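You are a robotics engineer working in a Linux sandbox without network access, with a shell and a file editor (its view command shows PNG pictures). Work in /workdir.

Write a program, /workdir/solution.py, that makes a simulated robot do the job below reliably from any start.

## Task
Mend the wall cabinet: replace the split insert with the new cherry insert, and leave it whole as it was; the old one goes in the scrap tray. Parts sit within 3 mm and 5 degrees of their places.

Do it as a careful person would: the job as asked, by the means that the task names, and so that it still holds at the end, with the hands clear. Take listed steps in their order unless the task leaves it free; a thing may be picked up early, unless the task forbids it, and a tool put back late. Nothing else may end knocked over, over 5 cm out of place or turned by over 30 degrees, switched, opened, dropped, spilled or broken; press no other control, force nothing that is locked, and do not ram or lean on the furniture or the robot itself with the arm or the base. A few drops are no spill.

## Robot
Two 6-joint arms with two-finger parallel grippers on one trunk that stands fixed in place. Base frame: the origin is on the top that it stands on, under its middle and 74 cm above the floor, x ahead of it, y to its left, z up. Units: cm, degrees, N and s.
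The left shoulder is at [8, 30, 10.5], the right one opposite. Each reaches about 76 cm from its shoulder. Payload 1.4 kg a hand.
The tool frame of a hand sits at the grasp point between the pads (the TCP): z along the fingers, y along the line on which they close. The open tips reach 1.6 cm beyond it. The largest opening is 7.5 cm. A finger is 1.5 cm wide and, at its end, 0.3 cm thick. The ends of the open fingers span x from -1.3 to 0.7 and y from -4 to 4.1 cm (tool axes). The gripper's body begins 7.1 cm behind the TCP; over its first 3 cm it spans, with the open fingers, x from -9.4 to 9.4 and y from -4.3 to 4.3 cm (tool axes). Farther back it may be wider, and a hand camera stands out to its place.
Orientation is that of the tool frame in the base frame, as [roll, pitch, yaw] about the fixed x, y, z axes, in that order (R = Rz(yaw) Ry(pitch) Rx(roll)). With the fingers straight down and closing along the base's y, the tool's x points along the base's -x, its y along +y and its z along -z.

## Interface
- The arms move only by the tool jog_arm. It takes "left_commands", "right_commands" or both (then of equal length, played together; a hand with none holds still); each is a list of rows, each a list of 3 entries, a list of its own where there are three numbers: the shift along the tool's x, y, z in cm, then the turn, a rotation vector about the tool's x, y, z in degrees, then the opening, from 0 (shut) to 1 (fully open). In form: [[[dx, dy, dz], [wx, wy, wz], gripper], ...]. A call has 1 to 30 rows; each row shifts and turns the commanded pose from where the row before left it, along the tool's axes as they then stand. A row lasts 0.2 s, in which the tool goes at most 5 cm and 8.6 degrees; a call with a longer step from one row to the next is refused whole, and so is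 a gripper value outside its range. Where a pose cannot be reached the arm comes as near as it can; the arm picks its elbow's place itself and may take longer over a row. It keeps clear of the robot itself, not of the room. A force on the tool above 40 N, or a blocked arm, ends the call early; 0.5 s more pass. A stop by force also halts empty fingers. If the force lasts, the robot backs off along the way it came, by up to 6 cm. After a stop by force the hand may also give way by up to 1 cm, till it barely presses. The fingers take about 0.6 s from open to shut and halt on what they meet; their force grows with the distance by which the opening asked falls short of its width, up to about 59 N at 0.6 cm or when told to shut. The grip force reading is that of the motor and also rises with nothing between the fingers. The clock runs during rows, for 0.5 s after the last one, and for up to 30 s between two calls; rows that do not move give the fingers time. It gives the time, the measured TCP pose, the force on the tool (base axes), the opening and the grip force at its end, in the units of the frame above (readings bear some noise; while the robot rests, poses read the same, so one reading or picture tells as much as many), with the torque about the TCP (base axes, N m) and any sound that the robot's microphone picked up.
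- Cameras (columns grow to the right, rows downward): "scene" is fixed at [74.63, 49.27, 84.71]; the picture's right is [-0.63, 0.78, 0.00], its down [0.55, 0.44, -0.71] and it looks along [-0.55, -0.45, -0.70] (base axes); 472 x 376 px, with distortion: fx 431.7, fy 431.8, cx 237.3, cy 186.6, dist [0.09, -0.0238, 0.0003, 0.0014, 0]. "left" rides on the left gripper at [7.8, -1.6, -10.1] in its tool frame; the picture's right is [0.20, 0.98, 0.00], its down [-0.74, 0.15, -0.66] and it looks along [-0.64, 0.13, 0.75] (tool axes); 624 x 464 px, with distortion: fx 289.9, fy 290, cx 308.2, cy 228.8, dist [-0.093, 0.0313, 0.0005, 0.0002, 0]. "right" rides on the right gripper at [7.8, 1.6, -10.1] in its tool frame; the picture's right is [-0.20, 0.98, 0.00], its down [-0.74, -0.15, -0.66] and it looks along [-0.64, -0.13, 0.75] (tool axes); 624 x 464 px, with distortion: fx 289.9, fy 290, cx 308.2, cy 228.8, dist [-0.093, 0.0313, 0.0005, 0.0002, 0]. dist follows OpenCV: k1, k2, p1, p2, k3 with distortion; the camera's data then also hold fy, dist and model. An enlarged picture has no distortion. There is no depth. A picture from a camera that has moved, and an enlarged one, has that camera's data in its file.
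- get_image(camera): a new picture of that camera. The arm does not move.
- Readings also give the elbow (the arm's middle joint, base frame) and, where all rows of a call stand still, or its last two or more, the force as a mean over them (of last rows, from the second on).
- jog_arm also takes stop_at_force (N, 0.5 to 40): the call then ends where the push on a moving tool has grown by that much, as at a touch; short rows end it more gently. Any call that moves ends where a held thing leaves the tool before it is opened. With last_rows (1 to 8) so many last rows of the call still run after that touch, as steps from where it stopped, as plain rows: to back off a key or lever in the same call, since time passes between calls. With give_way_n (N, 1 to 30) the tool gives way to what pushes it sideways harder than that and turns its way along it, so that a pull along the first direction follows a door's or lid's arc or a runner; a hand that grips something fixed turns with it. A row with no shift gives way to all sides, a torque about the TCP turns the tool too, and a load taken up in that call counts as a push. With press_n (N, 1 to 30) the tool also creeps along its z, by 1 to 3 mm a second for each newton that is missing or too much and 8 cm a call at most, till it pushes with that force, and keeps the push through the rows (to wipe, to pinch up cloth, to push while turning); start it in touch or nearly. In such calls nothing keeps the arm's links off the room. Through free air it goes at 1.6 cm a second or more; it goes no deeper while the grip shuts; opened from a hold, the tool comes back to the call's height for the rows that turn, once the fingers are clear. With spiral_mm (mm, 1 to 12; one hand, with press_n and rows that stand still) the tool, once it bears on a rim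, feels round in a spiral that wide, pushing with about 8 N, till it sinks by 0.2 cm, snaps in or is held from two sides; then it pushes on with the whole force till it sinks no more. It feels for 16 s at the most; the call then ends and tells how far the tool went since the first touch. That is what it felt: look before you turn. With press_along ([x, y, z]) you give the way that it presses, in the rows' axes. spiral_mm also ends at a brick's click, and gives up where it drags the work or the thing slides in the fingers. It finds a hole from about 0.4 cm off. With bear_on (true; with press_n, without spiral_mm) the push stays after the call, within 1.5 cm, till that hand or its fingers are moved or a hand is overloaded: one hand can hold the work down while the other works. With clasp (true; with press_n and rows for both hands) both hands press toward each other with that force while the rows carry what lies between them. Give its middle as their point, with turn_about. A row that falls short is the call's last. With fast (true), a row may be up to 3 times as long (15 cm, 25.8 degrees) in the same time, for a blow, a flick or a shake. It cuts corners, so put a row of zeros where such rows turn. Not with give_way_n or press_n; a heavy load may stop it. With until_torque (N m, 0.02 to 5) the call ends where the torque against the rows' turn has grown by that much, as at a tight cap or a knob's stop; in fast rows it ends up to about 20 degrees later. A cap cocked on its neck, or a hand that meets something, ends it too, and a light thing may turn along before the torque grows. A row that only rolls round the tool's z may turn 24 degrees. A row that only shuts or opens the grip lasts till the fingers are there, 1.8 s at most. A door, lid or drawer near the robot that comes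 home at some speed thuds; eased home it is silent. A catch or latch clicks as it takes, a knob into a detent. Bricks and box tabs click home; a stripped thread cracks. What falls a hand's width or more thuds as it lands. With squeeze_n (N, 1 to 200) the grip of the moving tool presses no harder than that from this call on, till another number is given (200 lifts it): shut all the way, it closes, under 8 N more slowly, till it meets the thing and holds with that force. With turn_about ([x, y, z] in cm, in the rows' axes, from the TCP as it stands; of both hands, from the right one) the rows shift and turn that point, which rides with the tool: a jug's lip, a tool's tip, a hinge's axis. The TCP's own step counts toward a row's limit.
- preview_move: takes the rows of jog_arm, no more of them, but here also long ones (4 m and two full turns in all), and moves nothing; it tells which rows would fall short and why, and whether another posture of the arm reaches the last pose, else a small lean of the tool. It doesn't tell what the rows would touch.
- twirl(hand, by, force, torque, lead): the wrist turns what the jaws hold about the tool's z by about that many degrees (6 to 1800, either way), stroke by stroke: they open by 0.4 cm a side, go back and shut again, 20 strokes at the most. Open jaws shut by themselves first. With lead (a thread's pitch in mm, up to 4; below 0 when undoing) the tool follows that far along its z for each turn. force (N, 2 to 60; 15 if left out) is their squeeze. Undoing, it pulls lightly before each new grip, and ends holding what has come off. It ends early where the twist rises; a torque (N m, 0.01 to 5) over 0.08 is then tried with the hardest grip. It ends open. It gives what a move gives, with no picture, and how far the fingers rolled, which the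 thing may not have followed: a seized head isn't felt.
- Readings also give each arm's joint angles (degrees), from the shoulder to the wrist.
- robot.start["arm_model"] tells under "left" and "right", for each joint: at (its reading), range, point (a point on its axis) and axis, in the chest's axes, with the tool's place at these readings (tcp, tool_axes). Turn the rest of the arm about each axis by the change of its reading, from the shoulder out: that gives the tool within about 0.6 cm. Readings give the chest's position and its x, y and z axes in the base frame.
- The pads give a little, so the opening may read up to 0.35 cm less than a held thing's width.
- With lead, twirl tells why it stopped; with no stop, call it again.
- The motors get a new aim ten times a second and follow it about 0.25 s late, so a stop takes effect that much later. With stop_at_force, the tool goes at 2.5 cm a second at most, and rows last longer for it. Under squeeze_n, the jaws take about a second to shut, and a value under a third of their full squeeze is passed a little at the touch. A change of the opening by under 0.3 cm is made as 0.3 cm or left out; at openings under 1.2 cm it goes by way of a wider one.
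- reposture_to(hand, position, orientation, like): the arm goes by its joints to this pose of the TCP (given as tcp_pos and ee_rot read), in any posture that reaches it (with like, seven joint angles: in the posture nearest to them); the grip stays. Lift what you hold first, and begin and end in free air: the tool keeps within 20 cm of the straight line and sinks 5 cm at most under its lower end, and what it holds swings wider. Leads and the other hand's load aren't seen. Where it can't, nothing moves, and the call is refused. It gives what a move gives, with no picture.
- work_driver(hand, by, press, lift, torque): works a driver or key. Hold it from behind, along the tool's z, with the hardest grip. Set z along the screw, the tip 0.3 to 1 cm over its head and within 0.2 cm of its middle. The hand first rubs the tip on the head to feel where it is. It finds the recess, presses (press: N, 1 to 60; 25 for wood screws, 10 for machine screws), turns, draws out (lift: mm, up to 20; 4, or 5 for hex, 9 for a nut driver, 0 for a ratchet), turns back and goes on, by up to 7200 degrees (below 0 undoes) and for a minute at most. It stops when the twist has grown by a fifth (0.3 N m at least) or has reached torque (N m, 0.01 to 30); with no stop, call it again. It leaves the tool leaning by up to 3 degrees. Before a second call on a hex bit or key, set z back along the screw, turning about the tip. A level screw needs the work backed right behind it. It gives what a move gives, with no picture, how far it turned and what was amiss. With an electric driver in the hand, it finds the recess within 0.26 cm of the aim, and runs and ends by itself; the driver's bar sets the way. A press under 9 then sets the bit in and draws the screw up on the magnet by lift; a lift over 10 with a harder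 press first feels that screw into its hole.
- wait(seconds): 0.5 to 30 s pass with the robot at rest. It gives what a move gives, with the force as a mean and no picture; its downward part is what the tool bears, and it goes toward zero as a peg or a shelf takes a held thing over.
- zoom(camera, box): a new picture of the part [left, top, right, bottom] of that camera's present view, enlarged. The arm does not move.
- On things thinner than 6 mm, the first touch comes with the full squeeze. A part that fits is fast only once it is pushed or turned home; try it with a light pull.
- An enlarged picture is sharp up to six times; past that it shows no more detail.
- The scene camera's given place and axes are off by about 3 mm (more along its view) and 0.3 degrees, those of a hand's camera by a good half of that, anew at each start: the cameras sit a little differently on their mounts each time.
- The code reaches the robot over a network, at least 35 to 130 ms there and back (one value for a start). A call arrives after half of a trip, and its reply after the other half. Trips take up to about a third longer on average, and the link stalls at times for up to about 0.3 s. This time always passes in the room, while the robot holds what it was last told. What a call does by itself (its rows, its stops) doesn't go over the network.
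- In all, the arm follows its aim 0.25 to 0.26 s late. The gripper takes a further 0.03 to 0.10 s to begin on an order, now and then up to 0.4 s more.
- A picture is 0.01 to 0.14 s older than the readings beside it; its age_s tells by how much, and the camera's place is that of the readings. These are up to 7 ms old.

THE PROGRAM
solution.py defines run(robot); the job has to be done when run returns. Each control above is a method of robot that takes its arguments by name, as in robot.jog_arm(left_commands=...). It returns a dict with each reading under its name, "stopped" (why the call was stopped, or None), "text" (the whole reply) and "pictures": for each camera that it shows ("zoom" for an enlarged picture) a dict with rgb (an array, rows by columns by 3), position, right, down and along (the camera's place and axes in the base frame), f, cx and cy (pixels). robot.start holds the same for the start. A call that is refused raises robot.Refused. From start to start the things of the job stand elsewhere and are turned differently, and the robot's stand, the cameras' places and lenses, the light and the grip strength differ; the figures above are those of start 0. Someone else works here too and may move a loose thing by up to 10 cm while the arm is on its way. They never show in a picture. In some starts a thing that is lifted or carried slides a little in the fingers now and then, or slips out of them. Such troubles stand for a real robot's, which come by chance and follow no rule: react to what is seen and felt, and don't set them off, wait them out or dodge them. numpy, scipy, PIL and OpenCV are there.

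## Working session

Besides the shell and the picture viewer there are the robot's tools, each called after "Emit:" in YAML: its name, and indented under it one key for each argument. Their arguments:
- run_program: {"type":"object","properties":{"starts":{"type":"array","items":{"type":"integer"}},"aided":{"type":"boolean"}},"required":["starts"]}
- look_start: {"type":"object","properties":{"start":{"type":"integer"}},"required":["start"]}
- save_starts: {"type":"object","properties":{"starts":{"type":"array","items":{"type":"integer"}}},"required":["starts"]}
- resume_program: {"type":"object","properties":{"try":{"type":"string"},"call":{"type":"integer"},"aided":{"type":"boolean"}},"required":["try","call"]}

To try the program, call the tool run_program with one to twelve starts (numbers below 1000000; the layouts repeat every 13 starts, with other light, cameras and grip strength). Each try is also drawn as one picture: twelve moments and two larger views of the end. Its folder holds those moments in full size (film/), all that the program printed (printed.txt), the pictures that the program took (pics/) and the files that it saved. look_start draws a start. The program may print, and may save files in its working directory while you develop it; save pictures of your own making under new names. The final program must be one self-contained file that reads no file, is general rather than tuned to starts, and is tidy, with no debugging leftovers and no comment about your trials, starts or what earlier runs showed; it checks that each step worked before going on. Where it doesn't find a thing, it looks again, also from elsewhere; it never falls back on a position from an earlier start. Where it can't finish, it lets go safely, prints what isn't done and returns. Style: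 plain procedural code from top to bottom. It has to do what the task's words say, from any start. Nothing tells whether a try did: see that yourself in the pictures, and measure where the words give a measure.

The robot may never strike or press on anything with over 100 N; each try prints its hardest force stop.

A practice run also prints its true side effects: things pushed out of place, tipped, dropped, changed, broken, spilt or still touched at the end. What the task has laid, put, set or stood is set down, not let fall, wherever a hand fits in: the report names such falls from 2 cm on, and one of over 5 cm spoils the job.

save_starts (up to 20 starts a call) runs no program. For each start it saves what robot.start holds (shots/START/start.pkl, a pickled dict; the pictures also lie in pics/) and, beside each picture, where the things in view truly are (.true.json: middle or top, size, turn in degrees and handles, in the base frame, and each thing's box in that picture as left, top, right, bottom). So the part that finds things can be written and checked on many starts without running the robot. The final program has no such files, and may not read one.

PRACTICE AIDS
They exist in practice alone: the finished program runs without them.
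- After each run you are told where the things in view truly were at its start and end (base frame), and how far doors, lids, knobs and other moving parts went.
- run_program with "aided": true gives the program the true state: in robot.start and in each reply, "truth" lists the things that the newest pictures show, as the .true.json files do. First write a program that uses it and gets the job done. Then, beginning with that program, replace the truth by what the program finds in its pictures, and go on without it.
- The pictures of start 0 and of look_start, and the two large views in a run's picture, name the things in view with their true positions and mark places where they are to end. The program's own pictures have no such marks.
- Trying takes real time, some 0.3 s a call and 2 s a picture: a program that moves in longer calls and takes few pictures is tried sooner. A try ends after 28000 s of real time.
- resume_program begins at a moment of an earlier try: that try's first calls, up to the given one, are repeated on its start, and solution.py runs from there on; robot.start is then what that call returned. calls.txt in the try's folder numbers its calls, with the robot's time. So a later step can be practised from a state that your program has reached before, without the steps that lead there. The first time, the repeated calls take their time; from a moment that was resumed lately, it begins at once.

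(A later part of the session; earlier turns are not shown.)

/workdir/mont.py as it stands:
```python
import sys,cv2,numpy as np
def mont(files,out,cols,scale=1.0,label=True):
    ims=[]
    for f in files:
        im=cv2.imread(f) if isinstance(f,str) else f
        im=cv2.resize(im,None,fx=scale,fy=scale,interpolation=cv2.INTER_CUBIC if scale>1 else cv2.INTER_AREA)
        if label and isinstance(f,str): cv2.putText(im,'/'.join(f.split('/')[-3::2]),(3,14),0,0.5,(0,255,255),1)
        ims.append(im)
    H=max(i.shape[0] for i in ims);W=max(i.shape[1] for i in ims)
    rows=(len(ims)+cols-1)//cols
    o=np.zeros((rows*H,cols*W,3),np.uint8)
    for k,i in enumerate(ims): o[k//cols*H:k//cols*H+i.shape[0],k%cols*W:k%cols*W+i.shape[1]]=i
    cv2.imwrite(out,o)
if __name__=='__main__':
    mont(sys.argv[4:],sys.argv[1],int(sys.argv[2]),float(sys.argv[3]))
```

Emit:
run_program:
  starts: [200,201,202,203,204,205,206,207,208,209,210,211]

```text
start 200: the program ran to its end; ended at 899 s after 369 calls; force stops 0; side effects: none; picture: runs/018_start200/film.png
truly, at the start (base frame, cm): wall cabinet carcass middle [17.3, 0.6, 10.7], turned 102.0 degrees; long rail middle [21.8, 1.6, 2.2], turned 102.0 degrees; long rail middle [21.8, 1.6, 19.6], turned 102.0 degrees; tenoned rail middle [21.8, 1.6, 10.9], turned 102.0 degrees; short muntin middle [21.8, 1.6, 6.6], turned 102.0 degrees; long stile middle [19.1, 14.5, 10.9], turned 102.0 degrees; short muntin middle [21.8, 1.6, 15.2], turned 102.0 degrees; cherry insert middle [23.1, -4.8, 6.5], turned 102.0 degrees; cherry insert middle [20.4, 8.0, 6.5], turned 102.0 degrees; cherry insert middle [23.1, -4.8, 15.1], turned 102.0 degrees; cherry insert middle [34.0, 27.2, 3.7], turned 90.0 degrees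; cabinet top board middle [17.3, 0.6, 22.4], turned 102.0 degrees; split insert middle [20.4, 8.0, 15.1], turned 102.0 degrees; scrap tray top [26.7, 41.5, 0.4], turned 90.0 degrees; scrap tray middle [26.7, 41.5, 1.1], turned 90.0 degrees; cotton rag middle [62.0, -68.5, 14.3], its own corners [[74.4, -55.6, 14.1], [50.3, -55.8, 14.2], [49.8, -81.3, 14.1], [74.5, -81.4, 14.2]], 96% lying open
truly, at the end (base frame, cm): wall cabinet carcass middle [17.3, 0.6, 10.7], turned 102.0 degrees; long rail middle [21.8, 1.5, 2.2], turned 102.0 degrees; long rail middle [21.8, 1.6, 19.6], turned 102.0 degrees; tenoned rail middle [21.8, 1.5, 10.9], turned 102.0 degrees; long stile middle [24.5, -11.4, 10.9], turned -77.0 degrees; short muntin middle [21.8, 1.5, 6.6], turned 102.0 degrees; long stile middle [19.1, 14.5, 10.9], turned 100.0 degrees; short muntin middle [21.7, 1.5, 15.2], turned 102.0 degrees; cherry insert middle [23.1, -4.9, 6.5], turned 102.0 degrees; cherry insert middle [20.4, 7.9, 6.5], turned 102.0 degrees; cherry insert middle [23.1, -4.9, 15.1], turned 102.0 degrees; cherry insert middle [20.4, 7.9, 15.1], turned 102.0 degrees; cabinet top board middle [17.3, 0.6, 22.4], turned 102.0 degrees; split insert middle [26.5, 40.5, 0.6], turned 180.0 degrees; scrap tray top [26.7, 41.5, 0.4], turned 90.0 degrees; scrap tray middle [26.7, 41.5, 1.1], turned 90.0 degrees
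DONE

start 201: the program ran to its end; ended at 374 s after 149 calls; force stops 1, the hardest at 40 N; side effects: none; picture: runs/018_start201/film.png
truly, at the start (base frame, cm): wall cabinet carcass middle [17.8, -7.3, 10.7], turned 104.0 degrees; long rail middle [22.3, -6.2, 2.2], turned 104.0 degrees; long rail middle [22.3, -6.2, 19.6], turned 104.0 degrees; tenoned rail middle [22.3, -6.2, 10.9], turned 104.0 degrees; long stile middle [25.6, -18.9, 10.9], turned -76.0 degrees; short muntin middle [22.3, -6.2, 6.6], turned 104.0 degrees; long stile middle [19.0, 6.6, 10.9], turned 104.0 degrees; short muntin middle [22.3, -6.2, 15.2], turned 104.0 degrees; cherry insert middle [23.9, -12.5, 6.5], turned 104.0 degrees; cherry insert middle [20.6, 0.2, 6.5], turned 104.0 degrees; cherry insert middle [23.9, -12.5, 15.1], turned 104.0 degrees; cherry insert middle [29.0, 22.2, 3.7], turned 90.0 degrees; cabinet top board middle [17.8, -7.3, 22.4], turned 104.0 degrees; split insert middle [20.6, 0.2, 15.1], turned 104.0 degrees; scrap tray top [21.7, 36.5, 0.4], turned 90.0 degrees; scrap tray middle [21.7, 36.5, 1.1], turned 90.0 degrees
truly, at the end (base frame, cm): wall cabinet carcass middle [17.8, -7.3, 10.7], turned 105.0 degrees; long rail middle [22.3, -6.2, 2.2], turned 105.0 degrees; long rail middle [15.5, -52.9, 2.7], turned 10.0 degrees; tenoned rail middle [22.3, -6.2, 10.9], turned 105.0 degrees; long stile middle [25.6, -19.0, 10.9], turned -75.0 degrees; short muntin middle [22.3, -6.2, 6.6], turned 105.0 degrees; long stile middle [19.0, 6.6, 10.9], turned 104.0 degrees; short muntin middle [22.3, -6.2, 15.2], turned 105.0 degrees; cherry insert middle [23.9, -12.5, 6.5], turned 105.0 degrees; cherry insert middle [20.6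, 0.1, 6.5], turned 105.0 degrees; cherry insert middle [24.0, -12.6, 15.1], turned 105.0 degrees; cherry insert middle [29.4, 22.2, 3.7], turned 90.0 degrees; shelf unit middle [15.6, -1.0, 5.8], turned 105.0 degrees; cabinet top board middle [15.8, -54.5, 1.9], turned 10.0 degrees; split insert middle [22.1, 30.5, 2.2], turned -180.0 degrees; scrap tray top [21.7, 36.5, 0.4], turned 90.0 degrees
   STOP c137 stopped in row 2 (left hand): the force on the tool passed its limit at 40 N (the readings are from after the 
Trying again: the left arm was stopped: stopped in row 2 (left hand): the force on the tool passed its limit at 40 N (the readings are from after the stop); the commanded pose is now the measured one.
Trying again: the new insert is not where it was.
FAILED fit the new insert ^^^^^^^^^^^^^^^^^^^^^^^^^^^^^^^^^^^^^^^^^^
  File "solution.py", line 1473, in move_part
    regain(w, hand, name)
    ~~~~~~^^^^^^^^^^^^^^^
  File "solution.py", line 1464, in regain
    raise Trouble("the %s fell and was not found" % name)
<run_path>.Trouble: the new insert fell and was not found

start 202: the program ran to its end; ended at 901 s after 403 calls; force stops 0; side effects: none; picture: runs/018_start202/film.png
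truly, at the start (base frame, cm): wall cabinet carcass middle [16.4, 2.3, 10.7], turned 73.0 degrees; long rail middle [20.8, 1.0, 2.2], turned 73.0 degrees; long rail middle [20.8, 1.0, 19.6], turned 73.0 degrees; tenoned rail middle [20.8, 1.0, 10.9], turned 73.0 degrees; long stile middle [16.9, -11.7, 10.9], turned -107.0 degrees; short muntin middle [20.8, 1.0, 6.6], turned 73.0 degrees; long stile middle [24.6, 13.6, 10.9], turned 73.0 degrees; short muntin middle [20.8, 1.0, 15.2], turned 73.0 degrees; cherry insert middle [18.8, -5.3, 6.5], turned 73.0 degrees; cherry insert middle [22.7, 7.2, 6.5], turned 73.0 degrees; cherry insert middle [18.8, -5.3, 15.1], turned 73.0 degrees; cherry insert middle [34.0, 27.2, 3.7], turned 90.0 degrees; cabinet top board middle [16.4, 2.3, 22.4], turned 73.0 degrees; split insert middle [22.7, 7.2, 15.1], turned 73.0 degrees; scrap tray top [26.7, 41.5, 0.4], turned 90.0 degrees; scrap tray middle [26.7, 41.5, 1.1], turned 90.0 degrees
truly, at the end (base frame, cm): wall cabinet carcass middle [16.4, 2.0, 10.7], turned 73.0 degrees; long rail middle [20.8, 0.6, 2.2], turned 73.0 degrees; long rail middle [20.8, 0.6, 19.6], turned 73.0 degrees; tenoned rail middle [20.8, 0.5, 10.9], turned 73.0 degrees; long stile middle [16.8, -12.0, 10.9], turned -107.0 degrees; short muntin middle [20.8, 0.6, 6.6], turned 73.0 degrees; long stile middle [24.7, 13.2, 10.9], turned 73.0 degrees; short muntin middle [20.8, 0.5, 15.2], turned 72.0 degrees; cherry insert middle [18.8, -5.7, 6.5], turned 73.0 degrees; cherry insert middle [22.7, 6.8, 6.5], turned 73.0 degrees; cherry insert middle [18.8, -5.7, 15.1], turned 73.0 degrees; cherry insert middle [22.7, 6.7, 15.1], turned 73.0 degrees; cabinet top board middle [16.4, 1.9, 22.4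], turned 73.0 degrees; split insert middle [26.6, 40.5, 0.6], turned 180.0 degrees; scrap tray top [26.7, 41.5, 0.4], turned 90.0 degrees; scrap tray middle [26.7, 41.5, 1.1], turned 90.0 degrees
Trying again: the rail did not go in.
DONE

start 203: the program ran to its end; ended at 981 s after 443 calls; force stops 0; side effects: none; picture: runs/018_start203/film.png
truly, at the start (base frame, cm): wall cabinet carcass middle [17.7, -0.5, 10.7], turned 67.0 degrees; long rail middle [21.9, -2.3, 2.2], turned 67.0 degrees; long rail middle [21.9, -2.3, 19.6], turned 67.0 degrees; tenoned rail middle [21.9, -2.3, 10.9], turned 67.0 degrees; long stile middle [16.6, -14.4, 10.9], turned -113.0 degrees; short muntin middle [21.9, -2.3, 6.6], turned 67.0 degrees; long stile middle [27.1, 9.8, 10.9], turned 67.0 degrees; short muntin middle [21.9, -2.3, 15.2], turned 67.0 degrees; cherry insert middle [19.3, -8.3, 6.5], turned 67.0 degrees; cherry insert middle [24.5, 3.7, 6.5], turned 67.0 degrees; cherry insert middle [19.3, -8.3, 15.1], turned 67.0 degrees; cherry insert middle [34.0, 27.2, 3.7], turned 90.0 degrees; cabinet top board middle [17.7, -0.5, 22.4], turned 67.0 degrees; split insert middle [24.5, 3.7, 15.1], turned 67.0 degrees; scrap tray top [26.7, 41.5, 0.4], turned 90.0 degrees; scrap tray middle [26.7, 41.5, 1.1], turned 90.0 degrees
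truly, at the end (base frame, cm): wall cabinet carcass middle [17.6, -0.5, 10.7], turned 67.0 degrees; long rail middle [21.8, -2.3, 2.2], turned 67.0 degrees; long rail middle [21.8, -2.3, 19.6], turned 67.0 degrees; tenoned rail middle [21.8, -2.3, 10.9], turned 67.0 degrees; long stile middle [16.6, -14.4, 10.9], turned -112.0 degrees; short muntin middle [21.8, -2.3, 6.6], turned 67.0 degrees; long stile middle [27.0, 9.8, 10.9], turned 65.0 degrees; short muntin middle [21.8, -2.3, 15.2], turned 67.0 degrees; cherry insert middle [19.2, -8.3, 6.5], turned 67.0 degrees; cherry insert middle [24.4, 3.7, 6.5], turned 67.0 degrees; cherry insert middle [19.2, -8.3, 15.1], turned 67.0 degrees; cherry insert middle [24.4, 3.7, 15.1], turned 67.0 degrees; cabinet top board middle [17.6, -0.5, 22.4], turned 67.0 degrees; split insert middle [26.6, 40.5, 0.6], turned -180.0 degrees; scrap tray top [26.7, 41.5, 0.4], turned 90.0 degrees; scrap tray middle [26.7, 41.5, 1.1], turned 90.0 degrees
Trying again: the new insert did not go in.
Trying again: the rail has caught on the way in.
DONE

start 204: the program ran to its end; ended at 836 s after 330 calls; force stops 0; side effects: none; picture: runs/018_start204/film.png
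truly, at the start (base frame, cm): wall cabinet carcass middle [17.5, -2.2, 10.7], turned 107.0 degrees; long rail middle [21.9, -0.8, 2.2], turned 107.0 degrees; long rail middle [21.9, -0.8, 19.6], turned 107.0 degrees; tenoned rail middle [21.9, -0.8, 10.9], turned 107.0 degrees; long stile middle [25.7, -13.5, 10.9], turned -73.0 degrees; short muntin middle [21.9, -0.8, 6.6], turned 107.0 degrees; long stile middle [18.0, 11.8, 10.9], turned 107.0 degrees; short muntin middle [21.9, -0.8, 15.2], turned 107.0 degrees; cherry insert middle [23.8, -7.1, 6.5], turned 107.0 degrees; cherry insert middle [19.9, 5.4, 6.5], turned 107.0 degrees; cherry insert middle [23.8, -7.1, 15.1], turned 107.0 degrees; cherry insert middle [34.0, 27.2, 3.7], turned 90.0 degrees; cabinet top board middle [17.5, -2.2, 22.4], turned 107.0 degrees; split insert middle [19.9, 5.4, 15.1], turned 107.0 degrees; scrap tray top [26.7, 41.5, 0.4], turned 90.0 degrees; scrap tray middle [26.7, 41.5, 1.1], turned 90.0 degrees
truly, at the end (base frame, cm): wall cabinet carcass middle [17.4, -2.2, 10.7], turned 107.0 degrees; long rail middle [21.8, -0.8, 2.2], turned 107.0 degrees; long rail middle [21.8, -0.8, 19.6], turned 107.0 degrees; tenoned rail middle [21.8, -0.8, 10.9], turned 107.0 degrees; long stile middle [25.7, -13.4, 10.9], turned -73.0 degrees; short muntin middle [21.8, -0.8, 6.6], turned 107.0 degrees; long stile middle [18.0, 11.8, 10.9], turned 107.0 degrees; short muntin middle [21.9, -0.8, 15.2], turned 107.0 degrees; cherry insert middle [23.8, -7.1, 6.5], turned 107.0 degrees; cherry insert middle [19.9, 5.4, 6.5], turned 107.0 degrees; cherry insert middle [23.7, -7.1, 15.1], turned 107.0 degrees; cherry insert middle [20.0, 5.4, 15.1], turned 107.0 degrees; cabinet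 top board middle [17.4, -2.2, 22.4], turned 107.0 degrees; split insert middle [26.6, 40.6, 0.6], turned 180.0 degrees; scrap tray top [26.7, 41.6, 0.4], turned 90.0 degrees; scrap tray middle [26.7, 41.6, 1.1], turned 90.0 degrees
DONE

start 205: the program ran to its end; ended at 918 s after 401 calls; force stops 0; side effects: none; picture: runs/018_start205/film.png
truly, at the start (base frame, cm): wall cabinet carcass middle [15.9, -4.3, 10.7], turned 91.0 degrees; long rail middle [20.5, -4.2, 2.2], turned 91.0 degrees; long rail middle [20.5, -4.2, 19.6], turned 91.0 degrees; tenoned rail middle [20.5, -4.2, 10.9], turned 91.0 degrees; long stile middle [20.7, -17.4, 10.9], turned -89.0 degrees; short muntin middle [20.5, -4.2, 6.6], turned 91.0 degrees; long stile middle [20.2, 9.0, 10.9], turned 91.0 degrees; short muntin middle [20.5, -4.2, 15.2], turned 91.0 degrees; cherry insert middle [20.6, -10.7, 6.5], turned 91.0 degrees; cherry insert middle [20.3, 2.4, 6.5], turned 91.0 degrees; cherry insert middle [20.6, -10.7, 15.1], turned 91.0 degrees; cherry insert middle [29.0, 27.2, 3.7], turned 90.0 degrees; cabinet top board middle [15.9, -4.3, 22.4], turned 91.0 degrees; split insert middle [20.3, 2.4, 15.1], turned 91.0 degrees; scrap tray top [21.7, 41.5, 0.4], turned 90.0 degrees; scrap tray middle [21.7, 41.5, 1.1], turned 90.0 degrees
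truly, at the end (base frame, cm): wall cabinet carcass middle [15.9, -4.4, 10.7], turned 91.0 degrees; long rail middle [20.5, -4.3, 2.2], turned 91.0 degrees; long rail middle [20.5, -4.3, 19.6], turned 91.0 degrees; tenoned rail middle [20.5, -4.3, 10.9], turned 91.0 degrees; long stile middle [20.7, -17.5, 10.9], turned -89.0 degrees; short muntin middle [20.5, -4.3, 6.6], turned 91.0 degrees; long stile middle [20.2, 8.9, 10.9], turned 90.0 degrees; short muntin middle [20.5, -4.3, 15.2], turned 91.0 degrees; cherry insert middle [20.6, -10.9, 6.5], turned 91.0 degrees; cherry insert middle [20.3, 2.2, 6.5], turned 91.0 degrees; cherry insert middle [20.6, -10.8, 15.1], turned 91.0 degrees; cherry insert middle [20.3, 2.2, 15.1], turned 91.0 degrees; cabinet top board middle [15.9, -4.4, 22.4], turned 91.0 degrees; split insert middle [21.4, 40.5, 0.6], turned 180.0 degrees; scrap tray top [21.7, 41.5, 0.4], turned 90.0 degrees; scrap tray middle [21.7, 41.5, 1.1], turned 90.0 degrees
Trying again: the rail has caught on the way in.
DONE

start 206: the program did not end by itself; ended at 164 s after 48 calls; force stops 0; side effects: wc top is still touched; picture: runs/018_start206/film.png
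truly, at the start (base frame, cm): wall cabinet carcass middle [15.8, 2.7, 10.7], turned 79.0 degrees; long rail middle [20.3, 1.8, 2.2], turned 79.0 degrees; long rail middle [20.3, 1.8, 19.6], turned 79.0 degrees; tenoned rail middle [20.3, 1.8, 10.9], turned 79.0 degrees; long stile middle [17.7, -11.1, 10.9], turned -101.0 degrees; short muntin middle [20.3, 1.8, 6.6], turned 79.0 degrees; long stile middle [22.9, 14.8, 10.9], turned 79.0 degrees; short muntin middle [20.3, 1.8, 15.2], turned 79.0 degrees; cherry insert middle [19.0, -4.6, 6.5], turned 79.0 degrees; cherry insert middle [21.6, 8.2, 6.5], turned 79.0 degrees; cherry insert middle [19.0, -4.6, 15.1], turned 79.0 degrees; cherry insert middle [34.0, 27.2, 3.7], turned 90.0 degrees; cabinet top board middle [15.8, 2.7, 22.4], turned 79.0 degrees; split insert middle [21.6, 8.2, 15.1], turned 79.0 degrees; scrap tray top [26.7, 41.5, 0.4], turned 90.0 degrees; scrap tray middle [26.7, 41.5, 1.1], turned 90.0 degrees
truly, at the end (base frame, cm): wall cabinet carcass middle [15.8, 2.4, 10.7], turned 79.0 degrees; long rail middle [20.3, 1.5, 2.2], turned 79.0 degrees; long rail middle [20.3, 1.5, 19.6], turned 79.0 degrees; tenoned rail middle [20.3, 1.5, 10.9], turned 79.0 degrees; long stile middle [17.7, -11.4, 10.9], turned -101.0 degrees; short muntin middle [20.3, 1.5, 6.6], turned 79.0 degrees; long stile middle [22.9, 14.5, 10.9], turned 79.0 degrees; short muntin middle [20.3, 1.5, 15.2], turned 79.0 degrees; cherry insert middle [19.0, -4.9, 6.5], turned 79.0 degrees; cherry insert middle [21.6, 7.9, 6.5], turned 79.0 degrees; cherry insert middle [19.0, -4.9, 15.1], turned 79.0 degrees; cherry insert middle [34.0, 27.2, 3.7], turned 90.0 degrees; shelf unit middle [16.5, 9.1, 5.8], turned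 79.0 degrees; cabinet top board middle [16.2, -49.1, 2.1], turned 0.0 degrees; split insert middle [21.6, 7.9, 15.1], turned 79.0 degrees; scrap tray middle [26.7, 41.5, 1.1], turned 90.0 degrees

start 207: the program ran to its end; ended at 1258 s after 520 calls; force stops 1, the hardest at 42 N; side effects: wc insert3 is still touched; picture: runs/018_start207/film.png
truly, at the start (base frame, cm): wall cabinet carcass middle [18.3, -3.2, 10.7], turned 88.0 degrees; long rail middle [22.9, -3.3, 2.2], turned 88.0 degrees; long rail middle [22.9, -3.3, 19.6], turned 88.0 degrees; tenoned rail middle [22.9, -3.3, 10.9], turned 88.0 degrees; long stile middle [22.5, -16.5, 10.9], turned -92.0 degrees; short muntin middle [22.9, -3.3, 6.6], turned 88.0 degrees; long stile middle [23.3, 9.9, 10.9], turned 88.0 degrees; short muntin middle [22.9, -3.3, 15.2], turned 88.0 degrees; cherry insert middle [22.7, -9.9, 6.5], turned 88.0 degrees; cherry insert middle [23.1, 3.2, 6.5], turned 88.0 degrees; cherry insert middle [22.7, -9.9, 15.1], turned 88.0 degrees; cherry insert middle [29.0, 22.2, 3.7], turned 90.0 degrees; cabinet top board middle [18.3, -3.2, 22.4], turned 88.0 degrees; split insert middle [23.1, 3.2, 15.1], turned 88.0 degrees; scrap tray top [21.7, 36.5, 0.4], turned 90.0 degrees; scrap tray middle [21.7, 36.5, 1.1], turned 90.0 degrees
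truly, at the end (base frame, cm): wall cabinet carcass middle [18.3, -3.3, 10.7], turned 88.0 degrees; long rail middle [22.9, -3.4, 2.2], turned 88.0 degrees; long rail middle [17.0, -53.0, 2.7], turned 20.0 degrees; tenoned rail middle [23.3, -3.4, 10.9], turned 88.0 degrees; long stile middle [22.8, -16.6, 10.9], turned -91.0 degrees; short muntin middle [23.1, -3.4, 6.6], turned 88.0 degrees; long stile middle [23.8, 9.8, 10.9], turned 88.0 degrees; short muntin middle [23.5, -3.5, 15.2], turned 86.0 degrees; cherry insert middle [22.8, -10.0, 6.5], turned 88.0 degrees; cherry insert middle [23.3, 3.1, 6.5], turned 88.0 degrees; cherry insert middle [23.2, -10.0, 15.1], turned 88.0 degrees; cherry insert middle [23.6, 3.7, 19.4], turned 91.0 degrees; shelf unit middle [17.9, 3.4, 5.8], turned 88.0 degrees; cabinet top board middle [17.4, -54.4, 1.9], turned 20.0 degrees; split insert middle [22.6, 36.2, 0.6], turned 179.0 degrees; scrap tray top [21.7, 36.5, 0.4], turned 90.0 degrees
   STOP c149 stopped in row 9 (left hand): the force on the tool passed its limit at 42 N (the readings are from after the 
Trying again: the left arm was stopped: stopped in row 9 (left hand): the force on the tool passed its limit at 42 N (the readings are from after the stop); the commanded pose is now the measured one.
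Trying again: the new insert did not go in.
Trying again: the new insert did not go in.
Trying again: the new insert did not go in.
Trying again: the new insert has caught on the way in.
Trying again: the new insert did not go in.
Trying again: the new insert did not go in.
FAILED fit the new insert it(w, hand, name, seat))
    ~~~~~~~~~^^^^^^^^^^^^^^^^^^^^^^^^^^^^^^^^^^^^^^^^^^^^^^^^^^^^^^^^^^^^^^^^^^^^^^^^^^^^^
  File "solution.py", line 1481, in move_part
    raise Trouble("the %s could not be brought to its place" % name)
<run_path>.Trouble: the new insert could not be brought to its place

start 208: the program ran to its end; ended at 1085 s after 414 calls; force stops 0; side effects: wc insert3 is still touched; picture: runs/018_start208/film.png
truly, at the start (base frame, cm): wall cabinet carcass middle [18.6, -2.9, 10.7], turned 97.0 degrees; long rail middle [23.2, -2.4, 2.2], turned 97.0 degrees; long rail middle [23.2, -2.4, 19.6], turned 97.0 degrees; tenoned rail middle [23.2, -2.4, 10.9], turned 97.0 degrees; long stile middle [24.8, -15.5, 10.9], turned -83.0 degrees; short muntin middle [23.2, -2.4, 6.6], turned 97.0 degrees; long stile middle [21.6, 10.7, 10.9], turned 97.0 degrees; short muntin middle [23.2, -2.4, 15.2], turned 97.0 degrees; cherry insert middle [24.0, -8.9, 6.5], turned 97.0 degrees; cherry insert middle [22.4, 4.1, 6.5], turned 97.0 degrees; cherry insert middle [24.0, -8.9, 15.1], turned 97.0 degrees; cherry insert middle [29.0, 22.2, 3.7], turned 90.0 degrees; cabinet top board middle [18.6, -2.9, 22.4], turned 97.0 degrees; split insert middle [22.4, 4.1, 15.1], turned 97.0 degrees; scrap tray top [21.7, 36.5, 0.4], turned 90.0 degrees; scrap tray middle [21.7, 36.5, 1.1], turned 90.0 degrees
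truly, at the end (base frame, cm): wall cabinet carcass middle [18.6, -3.0, 10.7], turned 97.0 degrees; long rail middle [23.1, -2.5, 2.2], turned 97.0 degrees; long rail middle [16.3, -53.0, 2.7], turned 0.0 degrees; tenoned rail middle [23.1, -2.5, 10.9], turned 97.0 degrees; long stile middle [24.7, -15.6, 10.9], turned -81.0 degrees; short muntin middle [23.1, -2.5, 6.6], turned 97.0 degrees; long stile middle [21.6, 10.6, 10.9], turned 96.0 degrees; short muntin middle [21.8, 2.1, 12.9], turned 7.0 degrees; cherry insert middle [23.9, -9.0, 6.5], turned 97.0 degrees; cherry insert middle [22.3, 4.0, 6.5], turned 97.0 degrees; cherry insert middle [23.9, -9.0, 15.1], turned 97.0 degrees; cherry insert middle [23.0, 4.5, 23.9], turned 94.0 degrees; shelf unit middle [17.2, 3.6, 5.8], turned 97.0 degrees; cabinet top board middle [16.2, -54.4, 1.9], turned 0.0 degrees; split insert middle [22.5, 33.5, 3.8], turned 177.0 degrees; scrap tray top [21.7, 36.5, 0.4], turned 90.0 degrees
Trying again: the new insert has caught on the way in.
Trying again: the new insert has caught on the way in.
Trying again: the new insert has caught on the way in.
Trying again: the new insert has caught on the way in.
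Trying again: the new insert has caught on the way in.
Trying again: the new insert did not go in.
Trying again: the new insert has caught on the way in.
FAILED fit the new insert it(w, hand, name, seat))
    ~~~~~~~~~^^^^^^^^^^^^^^^^^^^^^^^^^^^^^^^^^^^^^^^^^^^^^^^^^^^^^^^^^^^^^^^^^^^^^^^^^^^^^
  File "solution.py", line 1481, in move_part
    raise Trouble("the %s could not be brought to its place" % name)
<run_path>.Trouble: the new insert could not be brought to its place

start 209: the program ran to its end; ended at 99 s after 33 calls; force stops 0; side effects: none; picture: runs/018_start209/film.png
truly, at the start (base frame, cm): wall cabinet carcass middle [16.2, -1.0, 10.7], turned 83.0 degrees; long rail middle [20.8, -1.6, 2.2], turned 83.0 degrees; long rail middle [20.8, -1.6, 19.6], turned 83.0 degrees; tenoned rail middle [20.8, -1.6, 10.9], turned 83.0 degrees; long stile middle [19.2, -14.7, 10.9], turned -97.0 degrees; short muntin middle [20.8, -1.6, 6.6], turned 83.0 degrees; long stile middle [22.4, 11.5, 10.9], turned 83.0 degrees; short muntin middle [20.8, -1.6, 15.2], turned 83.0 degrees; cherry insert middle [20.0, -8.1, 6.5], turned 83.0 degrees; cherry insert middle [21.6, 4.9, 6.5], turned 83.0 degrees; cherry insert middle [20.0, -8.1, 15.1], turned 83.0 degrees; cherry insert middle [29.0, 27.2, 3.7], turned 90.0 degrees; cabinet top board middle [16.2, -1.0, 22.4], turned 83.0 degrees; split insert middle [21.6, 4.9, 15.1], turned 83.0 degrees; scrap tray top [21.7, 41.5, 0.4], turned 90.0 degrees; scrap tray middle [21.7, 41.5, 1.1], turned 90.0 degrees
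truly, at the end (base frame, cm): wall cabinet carcass middle [16.2, -1.0, 10.7], turned 83.0 degrees; long rail middle [20.8, -1.6, 2.2], turned 83.0 degrees; long rail middle [20.8, -1.6, 19.6], turned 83.0 degrees; tenoned rail middle [20.8, -1.6, 10.9], turned 83.0 degrees; long stile middle [19.2, -14.7, 10.9], turned -97.0 degrees; short muntin middle [20.8, -1.6, 6.6], turned 83.0 degrees; long stile middle [22.4, 11.5, 10.9], turned 83.0 degrees; short muntin middle [20.8, -1.6, 15.2], turned 83.0 degrees; cherry insert middle [20.0, -8.1, 6.5], turned 83.0 degrees; cherry insert middle [21.6, 4.9, 6.5], turned 83.0 degrees; cherry insert middle [20.0, -8.1, 15.1], turned 83.0 degrees; cherry insert middle [29.0, 27.2, 3.7], turned 90.0 degrees; cabinet top board middle [16.2, -1.0, 22.4], turned 83.0 degrees; split insert middle [21.6, 4.9, 15.1], turned 83.0 degrees; scrap tray top [21.7, 41.5, 0.4], turned 90.0 degrees
FAILED find the cabinet, the new insert and the tray y: step(w)
         ~~~~^^^
  File "solution.py", line 1488, in find_all
    w["split"] = study_cabinet(w)
                 ~~~~~~~~~~~~~^^^
  File "solution.py", line 1092, in study_cabinet
    raise Trouble("the split insert was not made out")
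<run_path>.Trouble: the split insert was not made out

start 210: the program ran to its end; ended at 882 s after 463 calls; force stops 1, the hardest at 42 N; side effects: wc insert3 is still touched; wc stile1 is still touched; wc insert split was dropped, not set down; picture: runs/018_start210/film.png
truly, at the start (base frame, cm): wall cabinet carcass middle [20.1, -3.5, 10.7], turned 92.0 degrees; long rail middle [24.7, -3.4, 2.2], turned 92.0 degrees; long rail middle [24.7, -3.4, 19.6], turned 92.0 degrees; tenoned rail middle [24.7, -3.4, 10.9], turned 92.0 degrees; long stile middle [25.1, -16.6, 10.9], turned -88.0 degrees; short muntin middle [24.7, -3.4, 6.6], turned 92.0 degrees; short muntin middle [24.7, -3.4, 15.2], turned 92.0 degrees; cherry insert middle [24.9, -9.9, 6.5], turned 92.0 degrees; cherry insert middle [24.5, 3.2, 6.5], turned 92.0 degrees; cherry insert middle [24.9, -9.9, 15.1], turned 92.0 degrees; cherry insert middle [29.0, 22.2, 3.7], turned 90.0 degrees; cabinet top board middle [20.1, -3.5, 22.4], turned 92.0 degrees; split insert middle [24.5, 3.2, 15.1], turned 92.0 degrees; scrap tray top [21.7, 36.5, 0.4], turned 90.0 degrees; scrap tray middle [21.7, 36.5, 1.1], turned 90.0 degrees; duster middle [15.0, 63.9, 1.9], its own corners [[3.6, 60.3, 0.1], [13.1, 63.7, 0.1], [24.8, 75.0, 0.1], [16.6, 56.1, 0.1]], 27% lying open
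truly, at the end (base frame, cm): wall cabinet carcass middle [20.1, -3.6, 10.7], turned 92.0 degrees; long rail middle [24.7, -3.5, 2.2], turned 92.0 degrees; long rail middle [14.9, -53.5, 2.7], turned 10.0 degrees; tenoned rail middle [24.7, -3.6, 10.9], turned 92.0 degrees; long stile middle [25.1, -16.7, 10.9], turned -88.0 degrees; short muntin middle [24.7, -3.5, 6.6], turned 92.0 degrees; long stile middle [24.3, 9.7, 10.9], turned 90.0 degrees; short muntin middle [24.7, -3.7, 15.2], turned 92.0 degrees; cherry insert middle [24.8, -10.0, 6.5], turned 92.0 degrees; cherry insert middle [24.5, 3.0, 6.5], turned 92.0 degrees; cherry insert middle [24.8, -10.1, 15.1], turned 92.0 degrees; cherry insert middle [24.4, 2.8, 15.5], turned 92.0 degrees; shelf unit middle [19.3, 3.0, 5.8], turned 92.0 degrees; cabinet top board middle [15.2, -54.9, 1.9], turned 10.0 degrees; split insert middle [22.3, 36.9, 0.6], turned -179.0 degrees; scrap tray top [21.7, 36.5, 0.4], turned 90.0 degrees
   STOP c143 stopped in row 11 (left hand): the force on the tool passed its limit at 42 N (the readings are from after the
Trying again: the left arm was stopped: stopped in row 11 (left hand): the force on the tool passed its limit at 42 N (the readings are from after the stop); the commanded pose is now the measured one.
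Trying again: the new insert did not go in.
Trying again: the new insert did not go in.
Trying again: the new insert did not go in.
Trying again: the new insert did not go in.
Trying again: the new insert did not go in.
Trying again: the new insert did not go in.
FAILED fit the new insert it(w, hand, name, seat))
    ~~~~~~~~~^^^^^^^^^^^^^^^^^^^^^^^^^^^^^^^^^^^^^^^^^^^^^^^^^^^^^^^^^^^^^^^^^^^^^^^^^^^^^
  File "solution.py", line 1481, in move_part
    raise Trouble("the %s could not be brought to its place" % name)
<run_path>.Trouble: the new insert could not be brought to its place

start 211: the program ran to its end; ended at 89 s after 24 calls; force stops 0; side effects: none; picture: runs/018_start211/film.png
truly, at the start (base frame, cm): wall cabinet carcass middle [17.7, -3.8, 10.7], turned 81.0 degrees; long rail middle [22.2, -4.5, 2.2], turned 81.0 degrees; long rail middle [22.2, -4.5, 19.6], turned 81.0 degrees; tenoned rail middle [22.2, -4.5, 10.9], turned 81.0 degrees; long stile middle [20.2, -17.6, 10.9], turned -99.0 degrees; short muntin middle [22.2, -4.5, 6.6], turned 81.0 degrees; long stile middle [24.2, 8.5, 10.9], turned 81.0 degrees; short muntin middle [22.2, -4.5, 15.2], turned 81.0 degrees; cherry insert middle [21.2, -11.0, 6.5], turned 81.0 degrees; cherry insert middle [23.2, 2.0, 6.5], turned 81.0 degrees; cherry insert middle [21.2, -11.0, 15.1], turned 81.0 degrees; cherry insert middle [29.0, 27.2, 3.7], turned 90.0 degrees; cabinet top board middle [17.7, -3.8, 22.4], turned 81.0 degrees; split insert middle [23.2, 2.0, 15.1], turned 81.0 degrees; scrap tray top [21.7, 41.5, 0.4], turned 90.0 degrees; scrap tray middle [21.7, 41.5, 1.1], turned 90.0 degrees
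truly, at the end (base frame, cm): wall cabinet carcass middle [17.7, -3.8, 10.7], turned 81.0 degrees; long rail middle [22.2, -4.5, 2.2], turned 81.0 degrees; long rail middle [22.2, -4.5, 19.6], turned 81.0 degrees; tenoned rail middle [22.2, -4.5, 10.9], turned 81.0 degrees; long stile middle [20.2, -17.6, 10.9], turned -99.0 degrees; short muntin middle [22.2, -4.5, 6.6], turned 81.0 degrees; long stile middle [24.2, 8.5, 10.9], turned 81.0 degrees; short muntin middle [22.2, -4.5, 15.2], turned 81.0 degrees; cherry insert middle [21.2, -11.0, 6.5], turned 81.0 degrees; cherry insert middle [23.2, 2.0, 6.5], turned 81.0 degrees; cherry insert middle [21.2, -11.0, 15.1], turned 81.0 degrees; cherry insert middle [29.0, 27.2, 3.7], turned 90.0 degrees; cabinet top board middle [17.7, -3.8, 22.4], turned 81.0 degrees; split insert middle [23.2, 2.0, 15.1], turned 81.0 degrees; scrap tray top [21.7, 41.5, 0.4], turned 90.0 degrees; scrap tray middle [21.7, 41.5, 1.1], turned 90.0 degrees
FAILED take off the top board oard", [place_of(w, "board")])[0])
  File "solution.py", line 1611, in g
    r = f(*a, **k); log("   " + name, show(r, *a)); return r
  File "solution.py", line 1329, in bare_place
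    raise Setback("there is no bare place for the %s" % name)
<run_path>.Setback: there is no bare place for the board
```

```bash
cd /workdir; for s in 206 209 211; do echo "--- $s"; sed 's/array//g; s/np\.//g; s/  */ /g' runs/018_start$s/log.txt | cut -c1-170 | tail -22; done; tail -5 runs/018_start206/calls.txt | cut -c1-200; cat runs/018_start206/printed.txt | tail
```

```text
--- 206
 crack_depth ('left insert', 0.8)
 crack_depth ('right insert', 0.1)
 L004 t68 c21 0.1s L148/0.85(0.3,0.2) R126/0.66(0.4,0.6) S364/0.79 | car428/0.78 boa142/0.79 rai22/0.88
 sweep [(1.36, 26.6, 27.2, -0.4), (1.15, 26.5, 27.4, -6.8), (1.15, 31.6, 27.2, -0.0)]
 L005 t68 c21 0.1s L592/0.66(0.1,0.1) R126/0.66(0.0,0.0) S498/0.81 | car428/0.77 boa142/0.79 rai22/0.88 rac578/0.66
 seek ('rack', True_, ([26.54, 27.43, 0. , 0. , 0. , -0.4 ]))
 sweep [(1.31, 26.9, 41.6, -90.4), (1.31, 26.9, 41.6, 89.2), (1.11, 26.9, 41.6, 83.2)]
 L006 t68 c21 0.1s L817/0.64(0.3,0.3) R126/0.66(0.0,0.0) S583/0.80 | car427/0.74 boa142/0.78 rai22/0.88 rac580/0.64 tra308/0.71
 seek ('tray', True_, ([27.01, 41.68, 0. , -0. , 0. , 89.78]))
 L007 t91 c24 0.0s L822/0.60(0.4,0.1) S1249/0.77 | car443/0.71 boa175/0.82 rai30/0.96 rac954/0.64 tra389/0.74
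 L008 t91 c24 0.0s L856/0.67(0.1,0.3) S1287/0.80 | car440/0.72 boa175/0.82 rai30/0.96 rac860/0.67 tra391/0.80 nin167/0.91
 find_new_insert [ 7.52 0.11 0.3 -0.04 -0.2 0.03]
== step 1 call 24 t 91.0
 plan_grip ('board', ([4.6, 0. , 2.8]), 48, ([44., 36.]))
 bare_place [ 16. -49. 0. 0. 0. -90.]
 plan_grip ('board', ([4.6, 0. , 2.8]), 48, ([44., 36.]))
 plan_grip ('board', ([4.6, 0. , 2.8]), 48, ([44., 36., 23., 23.]))
 L009 t116 c31 0.0s L1124/0.70(0.1,0.2) R192/0.70(0.3,0.1) S1235/0.88 | car950/0.79 boa852/0.75 rai120/0.95 rac268/0.81 tra12/0.42 nin50/0.67
 L010 t128 c40 0.0s L1289/0.64(0.1,0.0) R115/0.53(0.2,0.2) S1254/0.87 | car1011/0.76 boa729/0.67 rai324/0.78 rac253/0.81 tra13/0.24 nin28/0.77
 hold board [-0.15 -0.06 -0.46 -0.55 -0.26 0.31] gap 1.17
 L011 t157 c47 0.0s R120/0.56(0.3,0.6) S257/0.90 | car24/0.83 boa352/0.79
 hold board [ 0.2 0.45 -0.29 0.36 0.4 0.2 ] gap 1.17
--- 209
 L003 t36 c14 0.1s L421/0.87(0.3,0.2) R1017/0.78(0.1,0.2) S944/0.84 | car1139/0.83 boa919/0.80 rai97/0.90
 crack_depth ('left insert', 0.52)
 crack_depth ('right insert', 0.11)
 L004 t61 c21 0.1s L449/0.88(0.1,0.2) R1041/0.79(1.1,0.4) S942/0.83 | car1014/0.84 boa1016/0.78 rai104/0.94
 crack_depth ('left insert', 0.86)
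 crack_depth ('right insert', 0.1)
 L005 t90 c28 0.1s L1029/0.81(0.1,0.1) R970/0.76(0.1,0.3) S744/0.83 | car1558/0.83 boa746/0.71 rai114/0.90
 crack_depth ('left insert', 0.64)
 crack_depth ('right insert', 0.06)
 L006 t98 c33 0.1s L1117/0.78(0.1,0.2) R1068/0.77(0.1,0.2) S902/0.83 | car1645/0.79 boa1003/0.76 rai97/0.94
 crack_depth ('left insert', 0.66)
 crack_depth ('right insert', 0.11)
FAILED find the cabinet, the new insert and the tray y: step(w)
 ~~~~^^^
 File "solution.py", line 1488, in find_all
 w["split"] = study_cabinet(w)
 ~~~~~~~~~~~~~^^^
 File "solution.py", line 1092, in study_cabinet
 raise Trouble("the split insert was not made out")
<run_path>.Trouble: the split insert was not made out

== step end call 33 t 98.3
--- 211
 crack_depth ('left insert', 0.76)
 crack_depth ('right insert', 0.08)
 L004 t64 c21 0.0s L23/0.85(0.0,0.0) R191/0.75(0.3,0.4) S457/0.72 | car417/0.74 boa167/0.68 rai25/0.91
 sweep [(1.24, 21.0, 27.1, 0.4), (1.21, 26.0, 27.1, 0.7), (1.06, 26.0, 27.6, 6.8)]
 L005 t64 c21 0.0s L453/0.61(0.4,0.4) R191/0.75(0.1,0.1) S577/0.73 | car417/0.74 boa167/0.68 rai25/0.91 rac550/0.63
 seek ('rack', True_, ([21.04, 27.01, -0. , 0. , 0. , 0.38]))
 sweep [(1.24, 21.2, 41.6, -90.4), (1.23, 21.2, 41.6, 89.2), (1.09, 21.2, 41.5, -83.2)]
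 L006 t64 c21 0.1s L623/0.65(0.1,0.1) R191/0.75(0.1,0.1) S672/0.73 | car418/0.74 boa167/0.68 rai25/0.91 rac550/0.63 tra264/0.75
 seek ('tray', True_, ([ 21.19, 41.56, -0. , 0. , -0. , -89.97]))
 L007 t89 c24 0.0s L660/0.66(0.3,0.2) S1344/0.75 | car295/0.88 boa239/0.77 rai43/0.95 rac889/0.64 tra432/0.71
 L008 t89 c24 0.0s L697/0.70(0.1,0.1) S1382/0.78 | car295/0.89 boa239/0.77 rai43/0.95 rac796/0.68 tra427/0.71 nin172/0.86
 find_new_insert [ 7.51 0.11 0.3 -0.04 -0.13 -0.13]
== step 1 call 24 t 88.8
 plan_grip ('board', ([4.6, 0. , 2.8]), 48, ([35., 24.]))
FAILED take off the top board oard", [place_of(w, "board")])[0])
 File "solution.py", line 1611, in g
 r = f(*a, **k); log(" " + name, show(r, *a)); return r
 File "solution.py", line 1329, in bare_place
 raise Setback("there is no bare place for the %s" % name)
<run_path>.Setback: there is no bare place for the board

== step end call 24 t 88.8
44 155.6 s jog_arm
45 156.6 s jog_arm
46 156.7 s get_image
47 156.8 s zoom
48 164.2 s jog_arm
```

```bash
cd /workdir && head -12 runs/018_start209/log.txt | sed 's/array//g; s/np\.//g; s/  */ /g' | cut -c1-170; ls runs/018_start206; free -m; nproc; cat /sys/fs/cgroup/memory.max /sys/fs/cgroup/memory.events 2>/dev/null; df -h /workdir | tail -1; du -sh runs; ls -la --time-style=full-iso runs/018_start206/ | awk '{print $7,$9}' | sort | tail -8;  ls -la --time-style=full-iso runs/018_start207/ | awk '{print $7,$9}' | sort | head -4
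```

```text
== step 0 call 0 t 0.0
 sweep [(1.02, 17.1, -1.2, -6.6), (0.89, 17.5, 0.0, -7.0), (0.8, 17.5, 1.6, -6.5)]
 L001 t0 c2 0.0s S1131/0.80 | car475/0.81 boa440/0.77 rai63/0.93
 seek ('carcass', True_, ([16.94, -1.29, -0. , 0. , -0. , -6.41]))
 L002 t25 c9 0.1s L963/0.81(1.0,2.0) R992/0.80(1.3,2.8) S860/0.82 | car1486/0.85 boa848/0.73 rai143/0.84
 crack_depth ('left insert', 0.6)
 crack_depth ('right insert', 0.54)
 L003 t36 c14 0.1s L421/0.87(0.3,0.2) R1017/0.78(0.1,0.2) S944/0.84 | car1139/0.83 boa919/0.80 rai97/0.90
 crack_depth ('left insert', 0.52)
 crack_depth ('right insert', 0.11)
 L004 t61 c21 0.1s L449/0.88(0.1,0.2) R1041/0.79(1.1,0.4) S942/0.83 | car1014/0.84 boa1016/0.78 rai104/0.94
 crack_depth ('left insert', 0.86)
calls.txt
cp_0.pkl
cp_1.pkl
film
film.png
log.txt
look001.pkl
look002.pkl
look003.pkl
look004.pkl
look005.pkl
look006.pkl
look007.pkl
look008.pkl
look009.pkl
look010.pkl
look011.pkl
pics
printed.txt
solution.py
               total        used        free      shared  buff/cache   available
Mem:            3984         294        3767          13          94        3690
Swap:              0           0           0
2
/dev/vda        252G  3.8G   78G   5% /
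2.3G	runs
08:02:34.738260732 cp_1.pkl
08:03:08.188981837 look009.pkl
08:03:40.108011500 look010.pkl
08:04:19.367155139 pics
08:04:41.126684325 look011.pkl
08:04:41.135156179 log.txt
08:07:35.283164505 film
08:07:35.395164510 .
 
00:00:00.000000000 calls.txt
00:00:00.000000000 film.png
07:58:45.815819262 solution.py
```

```bash
cd /workdir && python3 lk.py -o 018_start209 2
```

```text
(no output)
```

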